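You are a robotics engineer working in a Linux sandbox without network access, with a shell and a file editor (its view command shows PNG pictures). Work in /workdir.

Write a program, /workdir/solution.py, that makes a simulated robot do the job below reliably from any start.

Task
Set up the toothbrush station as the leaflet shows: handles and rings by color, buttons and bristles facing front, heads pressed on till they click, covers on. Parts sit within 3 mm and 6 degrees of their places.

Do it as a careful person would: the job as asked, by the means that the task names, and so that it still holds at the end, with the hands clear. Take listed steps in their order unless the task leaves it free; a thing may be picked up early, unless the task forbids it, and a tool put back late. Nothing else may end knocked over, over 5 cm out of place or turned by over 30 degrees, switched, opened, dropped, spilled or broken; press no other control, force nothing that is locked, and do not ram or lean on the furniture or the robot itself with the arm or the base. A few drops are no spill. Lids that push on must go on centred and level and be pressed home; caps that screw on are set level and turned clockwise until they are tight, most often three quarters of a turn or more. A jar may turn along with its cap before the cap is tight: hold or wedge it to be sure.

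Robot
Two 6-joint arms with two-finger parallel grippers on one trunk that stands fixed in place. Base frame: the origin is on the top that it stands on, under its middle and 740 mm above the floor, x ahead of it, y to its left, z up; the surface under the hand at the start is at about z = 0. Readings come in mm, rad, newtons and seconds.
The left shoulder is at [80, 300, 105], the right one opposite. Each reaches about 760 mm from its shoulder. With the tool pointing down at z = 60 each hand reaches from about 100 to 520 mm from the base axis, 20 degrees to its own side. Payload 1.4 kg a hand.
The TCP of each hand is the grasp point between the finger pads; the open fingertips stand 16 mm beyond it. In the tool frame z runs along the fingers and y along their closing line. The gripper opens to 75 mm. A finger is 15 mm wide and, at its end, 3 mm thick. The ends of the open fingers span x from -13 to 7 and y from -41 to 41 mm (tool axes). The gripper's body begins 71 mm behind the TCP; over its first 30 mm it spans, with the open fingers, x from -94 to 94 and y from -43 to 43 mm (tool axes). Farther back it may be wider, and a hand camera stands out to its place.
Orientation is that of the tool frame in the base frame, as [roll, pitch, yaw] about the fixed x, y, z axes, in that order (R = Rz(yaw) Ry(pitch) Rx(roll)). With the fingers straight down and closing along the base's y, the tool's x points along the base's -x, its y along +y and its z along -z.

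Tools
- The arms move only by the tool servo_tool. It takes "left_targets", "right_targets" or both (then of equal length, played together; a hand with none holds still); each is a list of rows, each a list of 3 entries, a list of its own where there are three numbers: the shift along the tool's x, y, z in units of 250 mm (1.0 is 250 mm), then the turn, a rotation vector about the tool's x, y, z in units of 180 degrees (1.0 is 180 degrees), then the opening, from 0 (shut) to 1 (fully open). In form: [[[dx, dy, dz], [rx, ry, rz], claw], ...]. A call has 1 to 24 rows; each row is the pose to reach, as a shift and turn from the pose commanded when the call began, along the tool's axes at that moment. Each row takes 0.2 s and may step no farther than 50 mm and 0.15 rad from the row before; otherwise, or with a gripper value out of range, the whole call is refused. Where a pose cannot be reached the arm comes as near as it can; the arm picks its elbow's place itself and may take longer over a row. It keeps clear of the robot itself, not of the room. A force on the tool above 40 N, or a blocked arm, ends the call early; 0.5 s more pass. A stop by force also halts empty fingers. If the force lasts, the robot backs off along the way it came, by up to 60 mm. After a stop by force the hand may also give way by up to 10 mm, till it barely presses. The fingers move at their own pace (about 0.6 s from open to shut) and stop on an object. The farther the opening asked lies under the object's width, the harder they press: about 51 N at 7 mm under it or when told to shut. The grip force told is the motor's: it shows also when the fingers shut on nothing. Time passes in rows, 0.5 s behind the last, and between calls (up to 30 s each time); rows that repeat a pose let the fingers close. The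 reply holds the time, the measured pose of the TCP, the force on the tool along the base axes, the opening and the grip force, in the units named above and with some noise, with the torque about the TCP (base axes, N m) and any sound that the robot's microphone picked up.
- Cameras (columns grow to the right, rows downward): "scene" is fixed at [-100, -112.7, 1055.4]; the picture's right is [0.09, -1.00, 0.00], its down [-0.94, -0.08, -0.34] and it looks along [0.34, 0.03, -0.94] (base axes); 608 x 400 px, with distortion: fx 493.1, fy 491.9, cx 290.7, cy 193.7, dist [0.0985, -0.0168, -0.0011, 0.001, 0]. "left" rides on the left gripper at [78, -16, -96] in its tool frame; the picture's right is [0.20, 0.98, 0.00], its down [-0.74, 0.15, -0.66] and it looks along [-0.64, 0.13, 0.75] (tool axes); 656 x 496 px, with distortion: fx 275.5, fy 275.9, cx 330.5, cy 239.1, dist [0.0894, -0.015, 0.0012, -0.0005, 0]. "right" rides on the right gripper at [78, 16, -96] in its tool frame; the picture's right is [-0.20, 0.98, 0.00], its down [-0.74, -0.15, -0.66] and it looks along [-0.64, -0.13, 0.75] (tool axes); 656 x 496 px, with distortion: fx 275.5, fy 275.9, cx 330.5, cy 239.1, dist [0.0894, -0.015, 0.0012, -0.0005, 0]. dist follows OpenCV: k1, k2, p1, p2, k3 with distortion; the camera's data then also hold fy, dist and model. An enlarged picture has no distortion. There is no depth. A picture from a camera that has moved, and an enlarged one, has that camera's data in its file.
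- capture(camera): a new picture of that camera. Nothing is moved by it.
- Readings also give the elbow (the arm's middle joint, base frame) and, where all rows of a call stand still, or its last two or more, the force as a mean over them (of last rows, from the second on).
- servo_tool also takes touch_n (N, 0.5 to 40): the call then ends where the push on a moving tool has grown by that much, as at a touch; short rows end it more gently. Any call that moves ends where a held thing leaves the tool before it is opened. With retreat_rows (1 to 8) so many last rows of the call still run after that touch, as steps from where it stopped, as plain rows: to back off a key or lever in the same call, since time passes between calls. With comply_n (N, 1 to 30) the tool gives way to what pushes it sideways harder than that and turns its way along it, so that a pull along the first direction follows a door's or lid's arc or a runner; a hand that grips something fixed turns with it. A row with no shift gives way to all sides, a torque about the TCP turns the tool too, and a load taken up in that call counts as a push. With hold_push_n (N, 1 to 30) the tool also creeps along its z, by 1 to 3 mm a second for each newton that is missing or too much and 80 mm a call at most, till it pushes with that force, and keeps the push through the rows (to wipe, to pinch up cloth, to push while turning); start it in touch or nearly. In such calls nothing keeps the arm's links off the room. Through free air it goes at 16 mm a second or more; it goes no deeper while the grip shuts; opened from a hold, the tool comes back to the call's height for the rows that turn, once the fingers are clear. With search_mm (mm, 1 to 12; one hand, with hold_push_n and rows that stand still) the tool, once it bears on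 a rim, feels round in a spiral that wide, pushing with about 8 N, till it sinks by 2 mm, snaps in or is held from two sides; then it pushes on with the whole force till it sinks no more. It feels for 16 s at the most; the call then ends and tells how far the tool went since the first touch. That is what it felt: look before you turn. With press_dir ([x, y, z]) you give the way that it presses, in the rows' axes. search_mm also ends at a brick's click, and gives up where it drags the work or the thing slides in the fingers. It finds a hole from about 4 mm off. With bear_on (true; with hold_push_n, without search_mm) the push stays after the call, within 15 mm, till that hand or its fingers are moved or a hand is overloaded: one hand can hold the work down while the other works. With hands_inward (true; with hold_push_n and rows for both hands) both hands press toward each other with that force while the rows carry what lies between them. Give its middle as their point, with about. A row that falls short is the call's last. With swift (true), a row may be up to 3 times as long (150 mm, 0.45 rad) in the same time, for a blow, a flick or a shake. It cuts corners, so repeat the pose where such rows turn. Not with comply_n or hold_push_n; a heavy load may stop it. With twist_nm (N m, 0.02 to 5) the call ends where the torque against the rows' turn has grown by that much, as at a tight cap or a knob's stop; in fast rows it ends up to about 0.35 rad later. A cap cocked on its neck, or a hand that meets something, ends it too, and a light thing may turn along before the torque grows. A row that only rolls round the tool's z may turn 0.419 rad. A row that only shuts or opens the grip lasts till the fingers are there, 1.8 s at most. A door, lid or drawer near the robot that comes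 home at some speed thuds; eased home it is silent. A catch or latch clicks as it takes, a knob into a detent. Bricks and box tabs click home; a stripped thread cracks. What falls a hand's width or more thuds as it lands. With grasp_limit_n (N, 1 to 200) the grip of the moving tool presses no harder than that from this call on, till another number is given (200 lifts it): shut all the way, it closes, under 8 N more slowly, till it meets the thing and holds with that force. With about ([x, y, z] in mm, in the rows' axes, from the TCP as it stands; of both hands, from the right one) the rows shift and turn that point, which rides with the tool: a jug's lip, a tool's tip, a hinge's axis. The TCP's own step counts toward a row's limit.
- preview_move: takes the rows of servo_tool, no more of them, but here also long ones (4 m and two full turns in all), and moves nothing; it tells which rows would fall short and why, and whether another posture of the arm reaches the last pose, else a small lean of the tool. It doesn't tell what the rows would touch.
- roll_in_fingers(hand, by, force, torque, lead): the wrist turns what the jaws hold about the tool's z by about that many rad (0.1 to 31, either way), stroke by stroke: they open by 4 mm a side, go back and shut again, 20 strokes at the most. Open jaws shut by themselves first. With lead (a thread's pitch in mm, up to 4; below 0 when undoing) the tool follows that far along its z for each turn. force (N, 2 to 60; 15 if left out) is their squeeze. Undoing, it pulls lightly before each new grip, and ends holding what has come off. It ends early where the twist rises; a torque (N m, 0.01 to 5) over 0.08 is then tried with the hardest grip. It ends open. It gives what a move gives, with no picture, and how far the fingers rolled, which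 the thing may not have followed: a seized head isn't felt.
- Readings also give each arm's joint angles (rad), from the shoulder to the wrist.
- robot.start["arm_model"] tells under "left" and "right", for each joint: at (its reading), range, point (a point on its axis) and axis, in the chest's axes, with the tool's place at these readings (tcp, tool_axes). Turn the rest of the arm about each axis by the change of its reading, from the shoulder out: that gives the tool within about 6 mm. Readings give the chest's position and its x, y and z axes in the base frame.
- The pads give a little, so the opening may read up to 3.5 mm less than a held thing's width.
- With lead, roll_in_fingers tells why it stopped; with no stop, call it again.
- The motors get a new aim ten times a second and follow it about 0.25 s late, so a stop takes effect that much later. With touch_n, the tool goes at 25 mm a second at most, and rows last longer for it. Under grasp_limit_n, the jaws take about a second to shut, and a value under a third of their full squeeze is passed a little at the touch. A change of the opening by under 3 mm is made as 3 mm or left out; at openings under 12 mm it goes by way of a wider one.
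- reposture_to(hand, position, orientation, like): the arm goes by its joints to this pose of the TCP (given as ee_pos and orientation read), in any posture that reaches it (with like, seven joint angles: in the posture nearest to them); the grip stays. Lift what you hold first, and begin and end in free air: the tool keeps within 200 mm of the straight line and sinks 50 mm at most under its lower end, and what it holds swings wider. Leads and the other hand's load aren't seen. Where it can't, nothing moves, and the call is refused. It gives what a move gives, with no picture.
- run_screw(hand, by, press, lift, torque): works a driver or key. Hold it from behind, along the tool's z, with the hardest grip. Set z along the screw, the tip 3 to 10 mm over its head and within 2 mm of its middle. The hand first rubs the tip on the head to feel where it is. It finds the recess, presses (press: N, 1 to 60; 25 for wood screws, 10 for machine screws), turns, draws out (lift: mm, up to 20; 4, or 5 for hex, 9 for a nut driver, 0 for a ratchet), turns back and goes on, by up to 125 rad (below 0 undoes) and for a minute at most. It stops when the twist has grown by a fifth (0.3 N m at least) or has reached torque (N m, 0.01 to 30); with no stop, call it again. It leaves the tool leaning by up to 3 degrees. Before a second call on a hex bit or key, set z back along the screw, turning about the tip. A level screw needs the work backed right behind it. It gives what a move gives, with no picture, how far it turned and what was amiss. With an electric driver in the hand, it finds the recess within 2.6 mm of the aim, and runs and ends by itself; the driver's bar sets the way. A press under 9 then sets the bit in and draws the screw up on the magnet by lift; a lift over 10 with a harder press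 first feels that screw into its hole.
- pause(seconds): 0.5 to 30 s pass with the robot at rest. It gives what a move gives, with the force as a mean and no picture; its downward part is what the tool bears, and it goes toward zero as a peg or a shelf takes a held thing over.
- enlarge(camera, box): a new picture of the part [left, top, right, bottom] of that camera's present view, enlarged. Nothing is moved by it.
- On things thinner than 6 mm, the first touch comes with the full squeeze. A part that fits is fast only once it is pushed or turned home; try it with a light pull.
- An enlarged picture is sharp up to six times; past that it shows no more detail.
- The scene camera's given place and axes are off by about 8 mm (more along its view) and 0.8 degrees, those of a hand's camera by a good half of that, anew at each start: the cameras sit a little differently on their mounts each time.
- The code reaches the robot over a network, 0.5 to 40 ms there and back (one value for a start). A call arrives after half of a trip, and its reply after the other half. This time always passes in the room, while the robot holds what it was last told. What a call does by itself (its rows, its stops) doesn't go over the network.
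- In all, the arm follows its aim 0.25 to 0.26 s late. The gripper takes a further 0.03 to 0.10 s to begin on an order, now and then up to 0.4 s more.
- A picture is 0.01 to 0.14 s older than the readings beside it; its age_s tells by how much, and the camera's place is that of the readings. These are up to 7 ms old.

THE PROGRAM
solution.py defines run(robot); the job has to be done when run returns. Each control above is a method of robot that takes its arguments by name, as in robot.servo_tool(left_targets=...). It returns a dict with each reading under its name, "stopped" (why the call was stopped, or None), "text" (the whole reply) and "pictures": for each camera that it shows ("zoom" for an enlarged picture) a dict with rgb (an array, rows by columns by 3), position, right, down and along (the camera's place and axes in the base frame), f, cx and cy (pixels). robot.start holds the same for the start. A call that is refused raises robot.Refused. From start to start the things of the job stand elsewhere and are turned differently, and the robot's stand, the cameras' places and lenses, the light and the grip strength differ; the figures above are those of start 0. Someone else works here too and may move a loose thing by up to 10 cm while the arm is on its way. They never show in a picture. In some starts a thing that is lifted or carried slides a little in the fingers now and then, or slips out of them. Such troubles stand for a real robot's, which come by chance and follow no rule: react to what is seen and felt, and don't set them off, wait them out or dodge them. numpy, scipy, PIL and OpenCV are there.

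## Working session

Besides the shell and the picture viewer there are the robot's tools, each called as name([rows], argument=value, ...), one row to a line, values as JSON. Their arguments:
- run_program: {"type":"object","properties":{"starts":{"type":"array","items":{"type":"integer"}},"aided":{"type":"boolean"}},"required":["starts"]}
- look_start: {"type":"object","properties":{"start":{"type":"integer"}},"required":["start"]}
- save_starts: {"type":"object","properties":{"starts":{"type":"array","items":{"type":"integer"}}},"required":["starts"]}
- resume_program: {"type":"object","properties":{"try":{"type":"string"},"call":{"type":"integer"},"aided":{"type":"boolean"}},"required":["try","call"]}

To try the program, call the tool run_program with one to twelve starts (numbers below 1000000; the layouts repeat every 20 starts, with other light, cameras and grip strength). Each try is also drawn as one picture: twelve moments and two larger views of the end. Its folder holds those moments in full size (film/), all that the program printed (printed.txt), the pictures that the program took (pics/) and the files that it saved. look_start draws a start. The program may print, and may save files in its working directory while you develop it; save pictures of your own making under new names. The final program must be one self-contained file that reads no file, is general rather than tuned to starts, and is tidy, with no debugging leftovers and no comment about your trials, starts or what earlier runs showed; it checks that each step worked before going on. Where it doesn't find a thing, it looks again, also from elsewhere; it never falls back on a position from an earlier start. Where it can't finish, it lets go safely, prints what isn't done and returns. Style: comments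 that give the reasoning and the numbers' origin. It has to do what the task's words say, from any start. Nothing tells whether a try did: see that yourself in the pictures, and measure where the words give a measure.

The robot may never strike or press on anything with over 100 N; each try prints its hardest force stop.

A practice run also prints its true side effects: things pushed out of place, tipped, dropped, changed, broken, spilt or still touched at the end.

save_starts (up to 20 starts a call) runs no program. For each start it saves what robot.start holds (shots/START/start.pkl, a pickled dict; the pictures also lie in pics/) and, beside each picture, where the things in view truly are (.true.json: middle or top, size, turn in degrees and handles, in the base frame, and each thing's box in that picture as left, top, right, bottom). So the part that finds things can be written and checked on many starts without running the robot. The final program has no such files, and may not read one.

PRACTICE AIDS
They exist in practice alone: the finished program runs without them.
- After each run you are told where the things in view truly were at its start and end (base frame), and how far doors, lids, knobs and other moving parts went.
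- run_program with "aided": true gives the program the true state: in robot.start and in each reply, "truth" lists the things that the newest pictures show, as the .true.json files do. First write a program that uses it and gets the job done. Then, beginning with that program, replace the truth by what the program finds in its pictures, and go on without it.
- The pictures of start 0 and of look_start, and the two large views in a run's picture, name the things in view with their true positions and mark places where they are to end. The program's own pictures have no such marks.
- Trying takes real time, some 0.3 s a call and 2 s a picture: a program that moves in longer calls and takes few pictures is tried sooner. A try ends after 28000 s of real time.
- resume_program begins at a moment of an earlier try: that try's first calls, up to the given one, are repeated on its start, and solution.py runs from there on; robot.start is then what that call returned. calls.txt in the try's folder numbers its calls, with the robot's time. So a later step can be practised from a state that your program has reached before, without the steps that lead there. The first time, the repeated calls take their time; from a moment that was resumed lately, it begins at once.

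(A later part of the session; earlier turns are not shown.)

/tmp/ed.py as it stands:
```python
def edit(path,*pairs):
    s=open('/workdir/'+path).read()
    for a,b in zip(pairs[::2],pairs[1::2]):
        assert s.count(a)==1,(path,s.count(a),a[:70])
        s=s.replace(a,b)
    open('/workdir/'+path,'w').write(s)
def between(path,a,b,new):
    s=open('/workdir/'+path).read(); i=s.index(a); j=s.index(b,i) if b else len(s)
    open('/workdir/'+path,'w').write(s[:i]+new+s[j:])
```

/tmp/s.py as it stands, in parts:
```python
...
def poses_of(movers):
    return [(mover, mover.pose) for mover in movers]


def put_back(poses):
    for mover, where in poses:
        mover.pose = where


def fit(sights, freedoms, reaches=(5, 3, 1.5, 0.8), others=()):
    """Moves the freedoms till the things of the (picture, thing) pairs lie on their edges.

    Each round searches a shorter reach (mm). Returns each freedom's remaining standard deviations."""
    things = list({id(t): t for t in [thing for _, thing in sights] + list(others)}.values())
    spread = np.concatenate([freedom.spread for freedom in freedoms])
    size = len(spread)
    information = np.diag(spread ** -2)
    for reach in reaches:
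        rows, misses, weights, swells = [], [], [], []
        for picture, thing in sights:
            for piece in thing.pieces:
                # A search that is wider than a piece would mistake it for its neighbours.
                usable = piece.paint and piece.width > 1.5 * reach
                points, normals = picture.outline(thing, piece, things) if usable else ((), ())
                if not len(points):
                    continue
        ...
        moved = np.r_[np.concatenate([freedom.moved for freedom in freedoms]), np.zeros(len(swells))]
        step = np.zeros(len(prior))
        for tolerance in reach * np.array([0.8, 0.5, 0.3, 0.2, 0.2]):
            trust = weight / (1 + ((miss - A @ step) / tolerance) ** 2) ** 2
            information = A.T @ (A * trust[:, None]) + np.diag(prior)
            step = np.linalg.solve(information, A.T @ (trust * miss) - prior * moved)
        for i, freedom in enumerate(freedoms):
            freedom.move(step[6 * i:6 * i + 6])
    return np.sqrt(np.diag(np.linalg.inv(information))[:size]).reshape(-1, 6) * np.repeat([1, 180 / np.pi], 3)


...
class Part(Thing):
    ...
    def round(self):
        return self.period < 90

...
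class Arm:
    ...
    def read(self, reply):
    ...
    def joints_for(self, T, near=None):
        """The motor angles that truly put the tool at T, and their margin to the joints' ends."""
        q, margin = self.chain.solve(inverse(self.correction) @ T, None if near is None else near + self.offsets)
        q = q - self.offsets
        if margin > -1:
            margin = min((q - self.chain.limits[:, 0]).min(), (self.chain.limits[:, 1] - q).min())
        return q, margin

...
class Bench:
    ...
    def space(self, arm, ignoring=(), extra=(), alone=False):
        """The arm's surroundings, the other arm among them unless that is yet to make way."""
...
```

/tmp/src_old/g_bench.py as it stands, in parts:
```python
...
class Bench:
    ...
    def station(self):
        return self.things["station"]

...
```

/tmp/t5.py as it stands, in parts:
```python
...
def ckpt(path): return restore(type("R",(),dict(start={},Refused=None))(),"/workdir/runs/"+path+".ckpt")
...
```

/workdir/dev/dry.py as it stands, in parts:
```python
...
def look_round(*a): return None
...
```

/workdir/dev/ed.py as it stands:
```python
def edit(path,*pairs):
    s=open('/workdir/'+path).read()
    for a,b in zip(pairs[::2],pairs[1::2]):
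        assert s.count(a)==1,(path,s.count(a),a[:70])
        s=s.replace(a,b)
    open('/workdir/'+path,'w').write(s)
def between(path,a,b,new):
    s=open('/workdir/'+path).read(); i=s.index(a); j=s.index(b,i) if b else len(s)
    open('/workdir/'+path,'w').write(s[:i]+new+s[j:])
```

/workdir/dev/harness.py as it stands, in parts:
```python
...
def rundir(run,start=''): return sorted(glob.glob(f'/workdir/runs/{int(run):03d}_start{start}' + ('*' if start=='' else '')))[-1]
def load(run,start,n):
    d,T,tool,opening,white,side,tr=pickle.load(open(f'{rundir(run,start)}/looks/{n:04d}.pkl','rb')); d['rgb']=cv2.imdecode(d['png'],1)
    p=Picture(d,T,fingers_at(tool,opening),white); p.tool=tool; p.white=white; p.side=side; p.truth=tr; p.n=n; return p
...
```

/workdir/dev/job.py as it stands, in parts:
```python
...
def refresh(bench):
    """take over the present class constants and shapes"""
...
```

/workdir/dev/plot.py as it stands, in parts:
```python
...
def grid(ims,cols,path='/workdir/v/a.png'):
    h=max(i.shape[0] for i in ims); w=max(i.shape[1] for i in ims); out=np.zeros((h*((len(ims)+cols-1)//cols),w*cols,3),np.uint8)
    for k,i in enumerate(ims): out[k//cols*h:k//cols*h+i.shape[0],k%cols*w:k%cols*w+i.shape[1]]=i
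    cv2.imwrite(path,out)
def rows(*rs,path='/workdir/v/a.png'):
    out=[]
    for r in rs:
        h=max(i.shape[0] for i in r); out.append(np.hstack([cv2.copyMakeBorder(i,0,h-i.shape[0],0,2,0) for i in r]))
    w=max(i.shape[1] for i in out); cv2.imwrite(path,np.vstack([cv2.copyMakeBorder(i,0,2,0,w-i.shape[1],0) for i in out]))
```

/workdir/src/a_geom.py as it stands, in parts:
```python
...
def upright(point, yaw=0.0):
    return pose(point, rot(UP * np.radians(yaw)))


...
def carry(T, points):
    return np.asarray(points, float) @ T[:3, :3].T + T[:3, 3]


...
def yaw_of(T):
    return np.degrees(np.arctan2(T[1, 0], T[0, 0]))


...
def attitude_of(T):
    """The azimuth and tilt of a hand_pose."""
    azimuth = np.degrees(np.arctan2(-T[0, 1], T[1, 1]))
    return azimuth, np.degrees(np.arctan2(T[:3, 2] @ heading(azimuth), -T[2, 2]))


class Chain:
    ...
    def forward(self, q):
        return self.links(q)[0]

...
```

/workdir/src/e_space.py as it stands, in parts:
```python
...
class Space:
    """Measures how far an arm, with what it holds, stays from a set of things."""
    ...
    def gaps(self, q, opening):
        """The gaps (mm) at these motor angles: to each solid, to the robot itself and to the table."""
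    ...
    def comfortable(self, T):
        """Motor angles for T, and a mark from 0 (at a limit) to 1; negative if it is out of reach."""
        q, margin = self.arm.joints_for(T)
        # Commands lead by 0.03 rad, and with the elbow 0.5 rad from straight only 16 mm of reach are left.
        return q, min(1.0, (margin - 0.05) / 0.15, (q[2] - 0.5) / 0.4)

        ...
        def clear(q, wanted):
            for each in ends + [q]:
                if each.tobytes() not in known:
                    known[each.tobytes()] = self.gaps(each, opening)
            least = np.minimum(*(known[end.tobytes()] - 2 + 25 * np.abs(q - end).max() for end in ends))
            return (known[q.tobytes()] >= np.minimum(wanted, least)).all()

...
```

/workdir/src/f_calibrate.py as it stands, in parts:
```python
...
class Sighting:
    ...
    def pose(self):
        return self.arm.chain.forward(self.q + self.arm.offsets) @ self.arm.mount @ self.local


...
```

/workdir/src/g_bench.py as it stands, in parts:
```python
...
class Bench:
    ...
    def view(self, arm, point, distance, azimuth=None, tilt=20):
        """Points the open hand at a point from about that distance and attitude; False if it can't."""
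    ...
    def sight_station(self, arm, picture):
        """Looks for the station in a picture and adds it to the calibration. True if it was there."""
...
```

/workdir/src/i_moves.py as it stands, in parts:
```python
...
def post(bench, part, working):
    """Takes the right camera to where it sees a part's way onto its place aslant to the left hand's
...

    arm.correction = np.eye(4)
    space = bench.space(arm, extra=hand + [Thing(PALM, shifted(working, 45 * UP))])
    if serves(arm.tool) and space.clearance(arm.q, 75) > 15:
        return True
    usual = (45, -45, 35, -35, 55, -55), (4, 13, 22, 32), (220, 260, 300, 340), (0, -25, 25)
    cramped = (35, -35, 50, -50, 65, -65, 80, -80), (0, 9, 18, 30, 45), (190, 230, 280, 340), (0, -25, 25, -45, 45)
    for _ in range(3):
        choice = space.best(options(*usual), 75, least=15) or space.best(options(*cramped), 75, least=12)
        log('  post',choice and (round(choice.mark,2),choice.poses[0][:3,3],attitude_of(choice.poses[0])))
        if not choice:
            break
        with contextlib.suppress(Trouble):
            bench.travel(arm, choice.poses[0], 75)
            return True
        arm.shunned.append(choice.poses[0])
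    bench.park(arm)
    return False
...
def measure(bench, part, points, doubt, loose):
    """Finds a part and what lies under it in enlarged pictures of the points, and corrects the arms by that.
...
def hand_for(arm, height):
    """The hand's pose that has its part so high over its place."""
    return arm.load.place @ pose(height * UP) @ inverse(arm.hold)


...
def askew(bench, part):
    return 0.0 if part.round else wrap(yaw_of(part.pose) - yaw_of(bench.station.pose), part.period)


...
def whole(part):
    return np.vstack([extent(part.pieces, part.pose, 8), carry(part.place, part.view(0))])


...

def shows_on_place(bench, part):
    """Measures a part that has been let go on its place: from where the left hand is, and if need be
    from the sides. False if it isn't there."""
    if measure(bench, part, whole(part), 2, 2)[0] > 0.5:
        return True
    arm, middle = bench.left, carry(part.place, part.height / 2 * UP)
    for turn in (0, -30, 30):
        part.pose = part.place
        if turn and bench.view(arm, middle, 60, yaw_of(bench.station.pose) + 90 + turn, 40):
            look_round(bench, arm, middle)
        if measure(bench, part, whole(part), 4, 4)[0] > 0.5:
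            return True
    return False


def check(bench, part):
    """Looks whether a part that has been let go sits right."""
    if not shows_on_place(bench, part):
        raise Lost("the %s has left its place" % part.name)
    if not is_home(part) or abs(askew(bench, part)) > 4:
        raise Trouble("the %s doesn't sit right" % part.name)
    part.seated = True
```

```bash
cd /workdir; tail -3 /tmp/t6.out | cut -c1-600; cat > /tmp/e4.py <<'E'
exec(open('/workdir/dev/ed.py').read())
between('src/i_moves.py','def shows_on_place(','def check(','''def shows_on_place(bench, part):
    """Measures a part that has been let go on its place: from where the left hand is, and if need be
    from the sides. False if it isn't there."""
    def trial(where, doubt):
        part.pose = where
        return measure(bench, part, whole(part), doubt, doubt)[0], poses_of(bench.things)

    arm, middle = bench.left, carry(part.place, part.height / 2 * UP)
    share, poses = trial(part.pose, 2)
    # From the front a turn either way widens the outline alike, so a fit that begins unturned stays so.
    for twist in () if part.round else (-9, 9):
        if share < 0.85:
            rival = trial(part.place @ upright((0, 0, 0), twist), 2)
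            share, poses = rival if rival[0] > share + 0.1 else (share, poses)
    for turn in (0, -30, 30):
        if share <= 0.5:
            if turn and bench.view(arm, middle, 60, yaw_of(bench.station.pose) + 90 + turn, 40):
                look_round(bench, arm, middle)
            share, poses = trial(part.place, 4)
    put_back(poses)
    return share > 0.5


''')
E
python3 /tmp/e4.py; cat > /tmp/t8.py <<'E'
exec(open('/workdir/dev/env.py').read())
import re
LOG=[]
def log(*a): LOG.append(a)
for run,s in [(33,x) for x in (2,23,24,27,29,32,37)]:
    b=ckpt(f'{run:03d}_start{s}/inspect'); refresh(b); L=open(rundir(run,s)+'/log.txt').read().split('PART inspect')[1].splitlines(); out=[]
    for l,l2 in zip(L,L[1:]):
        if l.startswith('  measure') and l2.startswith('  inspect'):
            n=int(l.split()[-1]); part=next(p for p in b.parts if p.name in l2)
            if part.round: continue
            b.right.posted=False; p0=load(run,s,n)
            b.left.correction=np.eye(4); b.left.q=b.left.joints_for(p0.tool)[0]
            b.left.look=lambda pts=None,n=n: load(run,s,n)
            part.pose=part.place; LOG.clear(); ok=shows_on_place(b,part)
            out.append(f"{part.name[-11:]} {askew(b,part):.1f} {[ (round(x[2][2]),x[-2][0][0]) for x in LOG if 'measure' in x[0]]}")
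    print(s,' | '.join(out))
E
python3 /tmp/t8.py
```

```text
33 2 [1.   1.   1.   1.   1.   1.   1.   1.   1.   1.   1.   1.   1.   1.   0.97 1.   1.  ]
33 21 [1. 1. 1. 1. 1. 1. 1. 1. 0. 1. 1. 1. 1. 1. 1.]
33 23 [1.   1.   1.   0.62 1.   1.   1.   1.   0.36 0.97 1.   1.   1.   1.  ]
2  blue brush 0.6 [(3, 0.96)] |  pink brush -1.8 [(-1, 0.96)] | green brush -0.3 [(1, 1.0)] | range brush -10.3 [(-10, 0.98)] | drip insert 0.1 [(0, 0.97)] | toothpaste 0.1 [(0, 0.85)]
23  blue brush -2.5 [(-1, 0.95), (-1, 0.96)] |  pink brush -0.8 [(2, 1.0), (1, 1.0)] | green brush -0.9 [(-1, 1.0)] | range brush -2.4 [(-2, 0.98)] | drip insert 0.2 [(0, 0.95)] | toothpaste 4.6 [(4, 0.88)]
24  blue brush -2.4 [(-1, 0.98)] |  pink brush -0.8 [(1, 1.0)] | green brush -0.1 [(0, 1.0)] | range brush -2.4 [(-1, 0.99)] | drip insert 0.3 [(0, 0.97)] | toothpaste 0.8 [(0, 0.82), (-2, 0.88), (2, 0.82)]
27  blue brush -3.2 [(-2, 0.97)] |  pink brush -0.7 [(3, 1.0)] | green brush -1.0 [(0, 0.99)] | range brush -3.0 [(-2, 0.94)] | drip insert -0.2 [(0, 0.95)] | toothpaste 1.4 [(1, 0.8), (-2, 0.81), (3, 0.79)]
29  blue brush -1.8 [(-1, 0.99)] |  pink brush -1.2 [(0, 0.93)] | green brush 0.0 [(0, 1.0)] | range brush -1.2 [(0, 1.0)] | drip insert 0.4 [(0, 0.95)] | toothpaste 0.1 [(-1, 0.85), (-3, 0.77), (4, 0.77)]
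32  blue brush -2.0 [(-2, 0.99)] |  pink brush -0.5 [(0, 0.93)] | green brush -1.8 [(-1, 0.98)] | range brush -0.6 [(0, 1.0)] | drip insert -0.1 [(0, 0.97)] | toothpaste 2.1 [(2, 0.82), (0, 0.83), (4, 0.81)]
37  blue brush -2.0 [(-1, 0.97)] |  pink brush -0.7 [(0, 1.0)] | green brush -0.3 [(0, 0.99)] | range brush -1.9 [(-1, 1.0)] | drip insert 0.7 [(1, 0.99)] | toothpaste 2.9 [(2, 0.85), (-1, 0.9), (4, 0.82)]
```

save_starts(starts=[60,61,62,63,64,65,66,67,68,69,70,71,72,73,74,75,76,77,78,79])

```text
shots/60: start.pkl, pics/000_scene.true.json, pics/000_right.true.json, pics/000_left.true.json
shots/61: start.pkl, pics/000_scene.true.json, pics/000_right.true.json, pics/000_left.true.json
shots/62: start.pkl, pics/000_scene.true.json, pics/000_right.true.json, pics/000_left.true.json
shots/63: start.pkl, pics/000_scene.true.json, pics/000_right.true.json, pics/000_left.true.json
shots/64: start.pkl, pics/000_scene.true.json, pics/000_right.true.json, pics/000_left.true.json
shots/65: start.pkl, pics/000_scene.true.json, pics/000_right.true.json, pics/000_left.true.json
shots/66: start.pkl, pics/000_scene.true.json, pics/000_right.true.json, pics/000_left.true.json
shots/67: start.pkl, pics/000_scene.true.json, pics/000_right.true.json, pics/000_left.true.json
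shots/68: start.pkl, pics/000_scene.true.json, pics/000_right.true.json, pics/000_left.true.json
shots/69: start.pkl, pics/000_scene.true.json, pics/000_right.true.json, pics/000_left.true.json
shots/70: start.pkl, pics/000_scene.true.json, pics/000_right.true.json, pics/000_left.true.json
shots/71: start.pkl, pics/000_scene.true.json, pics/000_right.true.json, pics/000_left.true.json
shots/72: start.pkl, pics/000_scene.true.json, pics/000_right.true.json, pics/000_left.true.json
shots/73: start.pkl, pics/000_scene.true.json, pics/000_right.true.json, pics/000_left.true.json
shots/74: start.pkl, pics/000_scene.true.json, pics/000_right.true.json, pics/000_left.true.json
shots/75: start.pkl, pics/000_scene.true.json, pics/000_right.true.json, pics/000_left.true.json
shots/76: start.pkl, pics/000_scene.true.json, pics/000_right.true.json, pics/000_left.true.json
start 77: the simulator could not run this start; take another
shots/78: start.pkl, pics/000_scene.true.json, pics/000_right.true.json, pics/000_left.true.json
shots/79: start.pkl, pics/000_scene.true.json, pics/000_right.true.json, pics/000_left.true.json
```

save_starts(starts=[80,81,82,83,84,85,86,87,88,89,90,91,92,93,94,95,96,97,98,99])

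```text
shots/80: start.pkl, pics/000_scene.true.json, pics/000_right.true.json, pics/000_left.true.json
shots/81: start.pkl, pics/000_scene.true.json, pics/000_right.true.json, pics/000_left.true.json
shots/82: start.pkl, pics/000_scene.true.json, pics/000_right.true.json, pics/000_left.true.json
shots/83: start.pkl, pics/000_scene.true.json, pics/000_right.true.json, pics/000_left.true.json
shots/84: start.pkl, pics/000_scene.true.json, pics/000_right.true.json, pics/000_left.true.json
shots/85: start.pkl, pics/000_scene.true.json, pics/000_right.true.json, pics/000_left.true.json
shots/86: start.pkl, pics/000_scene.true.json, pics/000_right.true.json, pics/000_left.true.json
shots/87: start.pkl, pics/000_scene.true.json, pics/000_right.true.json, pics/000_left.true.json
shots/88: start.pkl, pics/000_scene.true.json, pics/000_right.true.json, pics/000_left.true.json
shots/89: start.pkl, pics/000_scene.true.json, pics/000_right.true.json, pics/000_left.true.json
shots/90: start.pkl, pics/000_scene.true.json, pics/000_right.true.json, pics/000_left.true.json
shots/91: start.pkl, pics/000_scene.true.json, pics/000_right.true.json, pics/000_left.true.json
shots/92: start.pkl, pics/000_scene.true.json, pics/000_right.true.json, pics/000_left.true.json
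shots/93: start.pkl, pics/000_scene.true.json, pics/000_right.true.json, pics/000_left.true.json
shots/94: start.pkl, pics/000_scene.true.json, pics/000_right.true.json, pics/000_left.true.json
shots/95: start.pkl, pics/000_scene.true.json, pics/000_right.true.json, pics/000_left.true.json
shots/96: start.pkl, pics/000_scene.true.json, pics/000_right.true.json, pics/000_left.true.json
start 97: the simulator could not run this start; take another
shots/98: start.pkl, pics/000_scene.true.json, pics/000_right.true.json, pics/000_left.true.json
shots/99: start.pkl, pics/000_scene.true.json, pics/000_right.true.json, pics/000_left.true.json
```

```bash
cd /workdir; tail -1 /tmp/t6.out | cut -c1-500; cat > /tmp/t9.py <<'E'
exec(open('/workdir/dev/env.py').read())
from plot import *
ims=[]
for s in range(40,100):
    f=f'/workdir/shots/{s}/pics/000_left.png'
    if not os.path.exists(f): continue
    a=cv2.imread(f); b=cv2.imread(f.replace('left','right'))
    im=np.hstack([cv2.resize(x[:330,60:600],(120,100),interpolation=cv2.INTER_AREA) for x in (a,b)])[::-1].copy()
    cv2.putText(im,str(s),(3,16),0,.55,(0,255,255),2); ims.append(im)
grid(ims+[ims[0]*0]*2,6)
E
python3 /tmp/t9.py
```

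```text
[(1.0, np.float64(1.0), 32, '9', 65), (1.0, np.float64(1.0), 32, '9', 65), (1.0, np.float64(1.0), 32, '9', 65), (1.0, np.float64(1.0), 32, '5', 15), (1.0, np.float64(1.0), 32, '5', 15), (1.0, np.float64(1.0), 32, '5', 15), (0.47, np.float64(0.58), 32, '5', 9), (0.43, np.float64(0.48), 32, '19', 21), (0.42, np.float64(0.52), 33, '24', 9), (0.38, np.float64(0.55), 32, '19', 68), (0.37, np.float64(0.43), 32, '11', 9), (0.36, np.float64(0.41), 33, '29', 50), (0.35, np.float64(0.51), 32, '15', 9), (0
```

View /workdir/v/a.png

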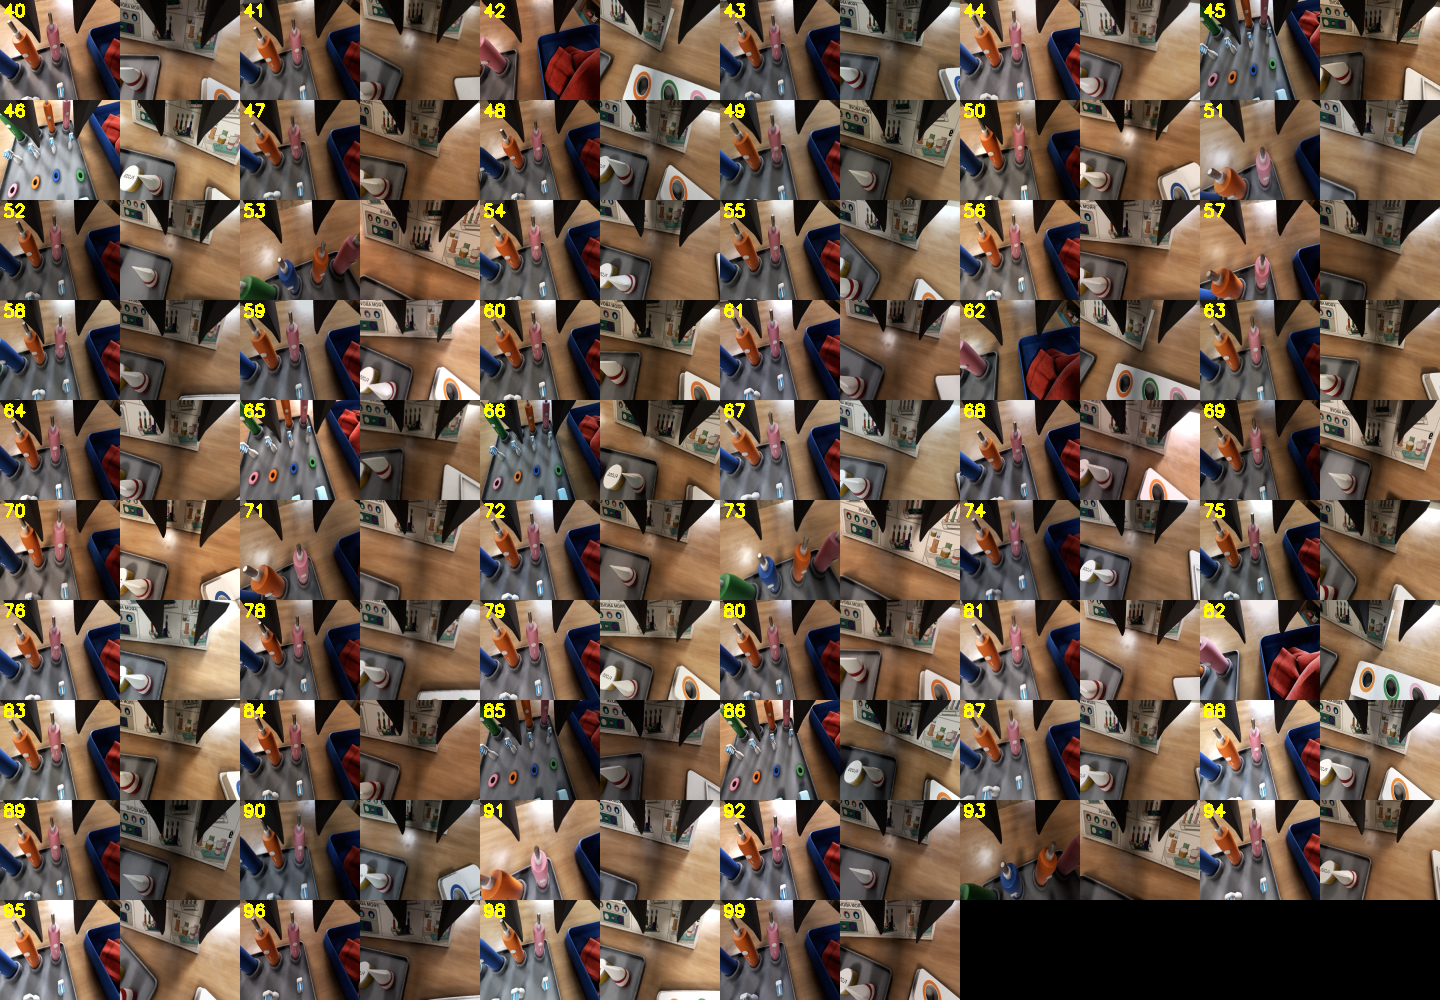

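```bash
cd /workdir; cat > /tmp/t10.py <<'E'
exec(open('/workdir/dev/env.py').read())
def log(*a): print(*a)
b=ckpt('033_start30/p4'); old=b.sightings; b.sightings=[]; b.last_drag=0
for p in b.parts: p.seated=False
for a in b.arms: a.offsets=np.zeros(6); a.mount=a.finger_mount
class P: pass
for i,(arm,q,local,place) in enumerate(old):
    if i==9: b.last_drag=len(b.sightings)
    arm.q=q; p=P(); p.pose=arm.chain.forward(q+arm.offsets)@arm.mount
    find_station=lambda pic,load: pic.pose@local
    b.sight_station(arm,p); print('      tied',b.tied)
E
python3 /tmp/t10.py | paste - - | cut -c1-200; (timeout 500 python3 dev/dry.py 033_start2 033_start28 033_start37:101 > /tmp/d1.out 2>&1 &) ; timeout 500 python3 dev/dry.py 033_start24:101:13 033_start24:102:5 033_start23:3; cat /tmp/d1.out
```

```text
  sight right [0] [ 274.34 -106.74    0.  ] [-0.    0.57  0.18  1.02  0.2  -0.08]	      tied False
  sight right [0, 0] [ 271.06 -106.54    0.  ] [ 0.    0.3   0.21  1.33 -0.3  -0.77]	      tied False
  sight right [0, 0, 0] [ 269.46 -107.61    0.  ] [-0.   -0.13  0.44  1.45 -0.42 -0.94]	      tied False
  sight right [0, 0, 0, 0] [ 270.09 -106.53    0.  ] [ 0.    0.2   0.23  1.41 -0.48 -1.34]	      tied False
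  sight right [0, 0, 0, 0, 0] [ 269.9  -106.62    0.  ] [-0.    0.25  0.17  1.43 -0.48 -1.24]	      tied False
  sight left [0, 0, 0, 0, 0, 5] [295.41 -90.14   0.  ] [-0.   -0.49 -0.77 -1.57  2.69 -1.14]	      tied False
  sight left [0, 0, 0, 0, 0, 5, 5] [296.05 -99.49   0.  ] [ 0.   -0.06 -0.96 -2.54  1.79 -2.84]	      tied False
  sight left [0, 0, 0, 0, 0, 5, 5, 5] [ 298.12 -101.41    0.  ] [ 0.    0.35 -1.22 -2.78  1.93 -2.78]	      tied False
  sight right [0, 0, 0, 0, 0, 0, 0, 0, 0] [ 275.61 -112.89    0.  ] [-1.66  0.27  0.16  1.43 -0.45 -1.25]	      tied True
  sight right [0, 0, 0, 0, 0, 0, 0, 0, 0, 9] [224.14  -6.03   0.  ] [-1.62  0.36  0.14  1.41 -0.43 -1.23]	      tied True
  sight left [0, 0, 0, 0, 0, 0, 0, 0, 0, 9, 9] [224.22  -6.38   0.  ] [ 2.94 -0.08 -0.59 -3.09  1.63 -2.97]	      tied True
  sight left [0, 0, 0, 0, 0, 0, 0, 0, 0, 9, 9, 9] [224.94  -7.58   0.  ] [ 2.85  0.08 -0.77 -3.1   1.53 -3.18]	      tied True
  sight left [0, 0, 0, 0, 0, 0, 0, 0, 0, 9, 9, 9, 9] [224.86  -7.84   0.  ] [ 2.91  0.08 -0.75 -3.08  1.57 -3.25]	      tied True
  sight left [0, 0, 0, 0, 0, 0, 0, 0, 0, 9, 9, 9, 9, 9] [224.8   -8.03   0.  ] [ 2.9  -0.02 -0.58 -3.18  1.55 -3.28]	      tied True
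  sight right [0, 0, 0, 0, 0, 0, 0, 0, 0, 9, 9, 9, 9, 9, 9] [224.69  -7.77   0.  ] [-1.7   0.29  0.18  1.48 -0.39 -1.04]	      tied True
== 033_start24:101:13 20 162s | cover pink: l-hop ; cover green: l-hop ; cover orange: l-hop ; drip insert: r-hop ; toothpaste: no post, r-hop
== 033_start24:102:5 20 97s | cover green: l-hop ; cover orange: l-hop ; drip insert: r-hop ; toothpaste: no post, r-hop
== 033_start23:3 20 76s | orange ring: mark 1.49 ; drip insert: r-hop
== 033_start2 20 127s | green handle: r-hop ; cover blue: mark 1.36 ; cover orange: l-hop ; drip insert: r-hop
== 033_start28 20 95s | green ring: searchx2, the green ring can't be gripped where it standx2 ; cover orange: l-hop ; drip insert: r-hop
== 033_start37:101 20 83s | cover orange: l-hop ; drip insert: r-hop
```

```bash
cd /workdir; for d in runs/032_start5 runs/032_start6 runs/030_start13 runs/029_start13; do echo $d; awk '/^PART toothpaste/,/^DONE toothpaste/' $d/log.txt | grep "post\|thread" | cut -c1-140; done; V=1 FROM=16 timeout 500 python3 dev/dry.py 033_start24:102:5; ls runs/nopost*
```

```text
runs/032_start5
  post (1.5, array([400.52, -42.81, 118.41]), (np.float64(109.94121618789035), np.float64(32.0)))
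  thread 11.5 0.5 0 [1.3 5.9] [ 0.9 -0.2  0.1]
  thread 11.5 0.5 0 [0.2 7.1] [ 1.3 -0.7  0.2]
  thread 11.5 0.5 0 [0.8 5.1] [ 1.  -0.2 -0.7]
runs/032_start6
  post (np.float64(1.38), array([412.97, -45.84, 111.19]), (np.float64(108.59354414242358), np.float64(32.0)))
  thread 11.5 0.5 0 [2.2 4.4] [ 0.3  0.3 -0.6]
runs/030_start13
  post (1.24, array([167.91, -41.13, 160.99]), (np.float64(26.389564946464375), np.float64(44.0)))
  thread 11.5 0.5 0 [1.  5.4] [ 0.9 -0.4 -0.6]
runs/029_start13
  post 136 None
  thread 11.5 [0.9 6. ] [-0.1  0.2  0.1]
== 033_start24:102:5 20 50s | drip insert: r-hop ; toothpaste: no post, r-hop
runs/nopost_2.ckpt
runs/nopost_4.ckpt
```

```bash
cd /workdir; cat > /tmp/t11.py <<'E'
exec(open('/workdir/dev/env.py').read())
def log(*a): print(*a)
b=ckpt('nopost_4'); part=b.sundries[2]; W=hand_for(b.left,0)
print(b.station.pose[:3,3],W[:3,3],attitude_of(W))
_best=Space.best
def best(self,options,opening,least):
    options=list(options); rows=[]
    for cost,poses in options:
        q,m=self.comfortable(poses[0])
        if m>0:
            g=self.gaps(q,opening); i=g.argmin(); rows.append((round(g[i]),round(cost,2),round(m,2),poses[0][:3,3].round(),np.round(attitude_of(poses[0])),self.middles[i].round() if i<len(self.solids) else i-len(self.solids)))
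    print(len(options),len(rows))
    for r in sorted(rows,key=lambda r:-r[0])[:8]: print(r)
    return None
Space.best=best; b.park=lambda *a:None
post(b,part,W)
E
python3 /tmp/t11.py
```

```text
[215.18  33.89   0.  ] [208.07  66.29  91.68] (np.float64(-86.8306204008792), np.float64(34.00000079730024))
111 70
(11, np.float64(0.5), np.float64(0.73), array([411., -32., 118.]), array([113.,  32.]), array([ 587., -445.,  150.]))
(8, np.float64(0.5), np.float64(0.31), array([408., -27., 144.]), array([113.,  44.]), array([ 587., -445.,  150.]))
(7, np.float64(0.3), 1.0, array([381.,  -2., 129.]), array([113.,  44.]), array([313.,   5., 189.]))
(6, np.float64(0.4), np.float64(0.53), array([373., -63.,  94.]), array([138.,  20.]), array([ 587., -445.,  150.]))
(0, np.float64(0.2), np.float64(0.21), array([337., -32., 103.]), array([138.,  32.]), array([313.,   5., 189.]))
(-1, np.float64(0.2), 1.0, array([345., -39.,  79.]), array([138.,  20.]), array([313.,   5., 189.]))
(-2, np.float64(0.46), 1.0, array([367.,  11.,  61.]), array([113.,  56.]), array([313.,   1.,  68.]))
(-2, np.float64(0.4), np.float64(0.22), array([327., -23., 126.]), array([138.,  20.]), array([313.,   5., 189.]))
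525 348
(4, np.float64(1.01), np.float64(0.29), array([345.,  80.,  79.]), array([133.,  56.]), array([313.,   1.,  68.]))
(2, np.float64(1.36), np.float64(0.29), array([ 99., -13., 207.]), array([28., 20.]), array([121.,  -6., 189.]))
(1, np.float64(1.08), np.float64(0.61), array([ 43., -98.,  96.]), array([ 3., 32.]), array([  0.,   0., 450.]))
(0, np.float64(0.83), np.float64(0.58), array([337.,  83.,  87.]), array([133.,  44.]), array([313.,   1., 129.]))
(-1, np.float64(1.01), 1.0, array([345.,  80.,  52.]), array([133.,  44.]), array([313.,   1.,  68.]))
(-1, np.float64(1.24), 1.0, array([ 83.,  79., 189.]), array([73., 32.]), array([  0.,   0., 450.]))
(-2, np.float64(0.99), 1.0, array([ 82.,  78., 106.]), array([73., 32.]), array([207.,  80., 236.]))
(-2, np.float64(1.24), 1.0, array([ 80.,  69., 165.]), array([73., 20.]), array([  0.,   0., 450.]))
  post None
```

```bash
cd /workdir; cat > /tmp/e5.py <<'E'
exec(open('/workdir/dev/ed.py').read())
edit('src/i_moves.py','''        choice = space.best(options(*usual), 75, least=15) or space.best(options(*cramped), 75, least=12)
''','''        tiers = (space.best(options(*choices), 75, least) for choices, least in ((usual, 15), (cramped, 12), (usual, 9)))
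        choice = next(filter(None, tiers), None)
''')
edit('src/b_vision.py','''    Each round searches a shorter reach (mm). Returns each freedom's remaining standard deviations."""''','''    Each round searches a shorter reach (mm)."""''','''    information = np.diag(spread ** -2)
''','','''    return np.sqrt(np.diag(np.linalg.inv(information))[:size]).reshape(-1, 6) * np.repeat([1, 180 / np.pi], 3)
''','')
E
grep -n "= fit(" src/*.py dev/*.py | head; python3 /tmp/e5.py; python3 dev/build.py /tmp/s.py; FROM=16 timeout 300 python3 dev/dry.py 033_start24:102:5; cat solution.py; rm -rf runs/02[0-7]_* runs/01* ; cp -r src bak/src_run034; df -h . | tail -1
```

```text
2453 lines; too long: []
unused globals []
== 033_start24:102:5 20 54s | drip insert: r-hop
exec(open('/workdir/dev/env.py').read())
@guarded
def run(robot): full(robot)
/dev/vda        252G   28G   54G  34% /
```

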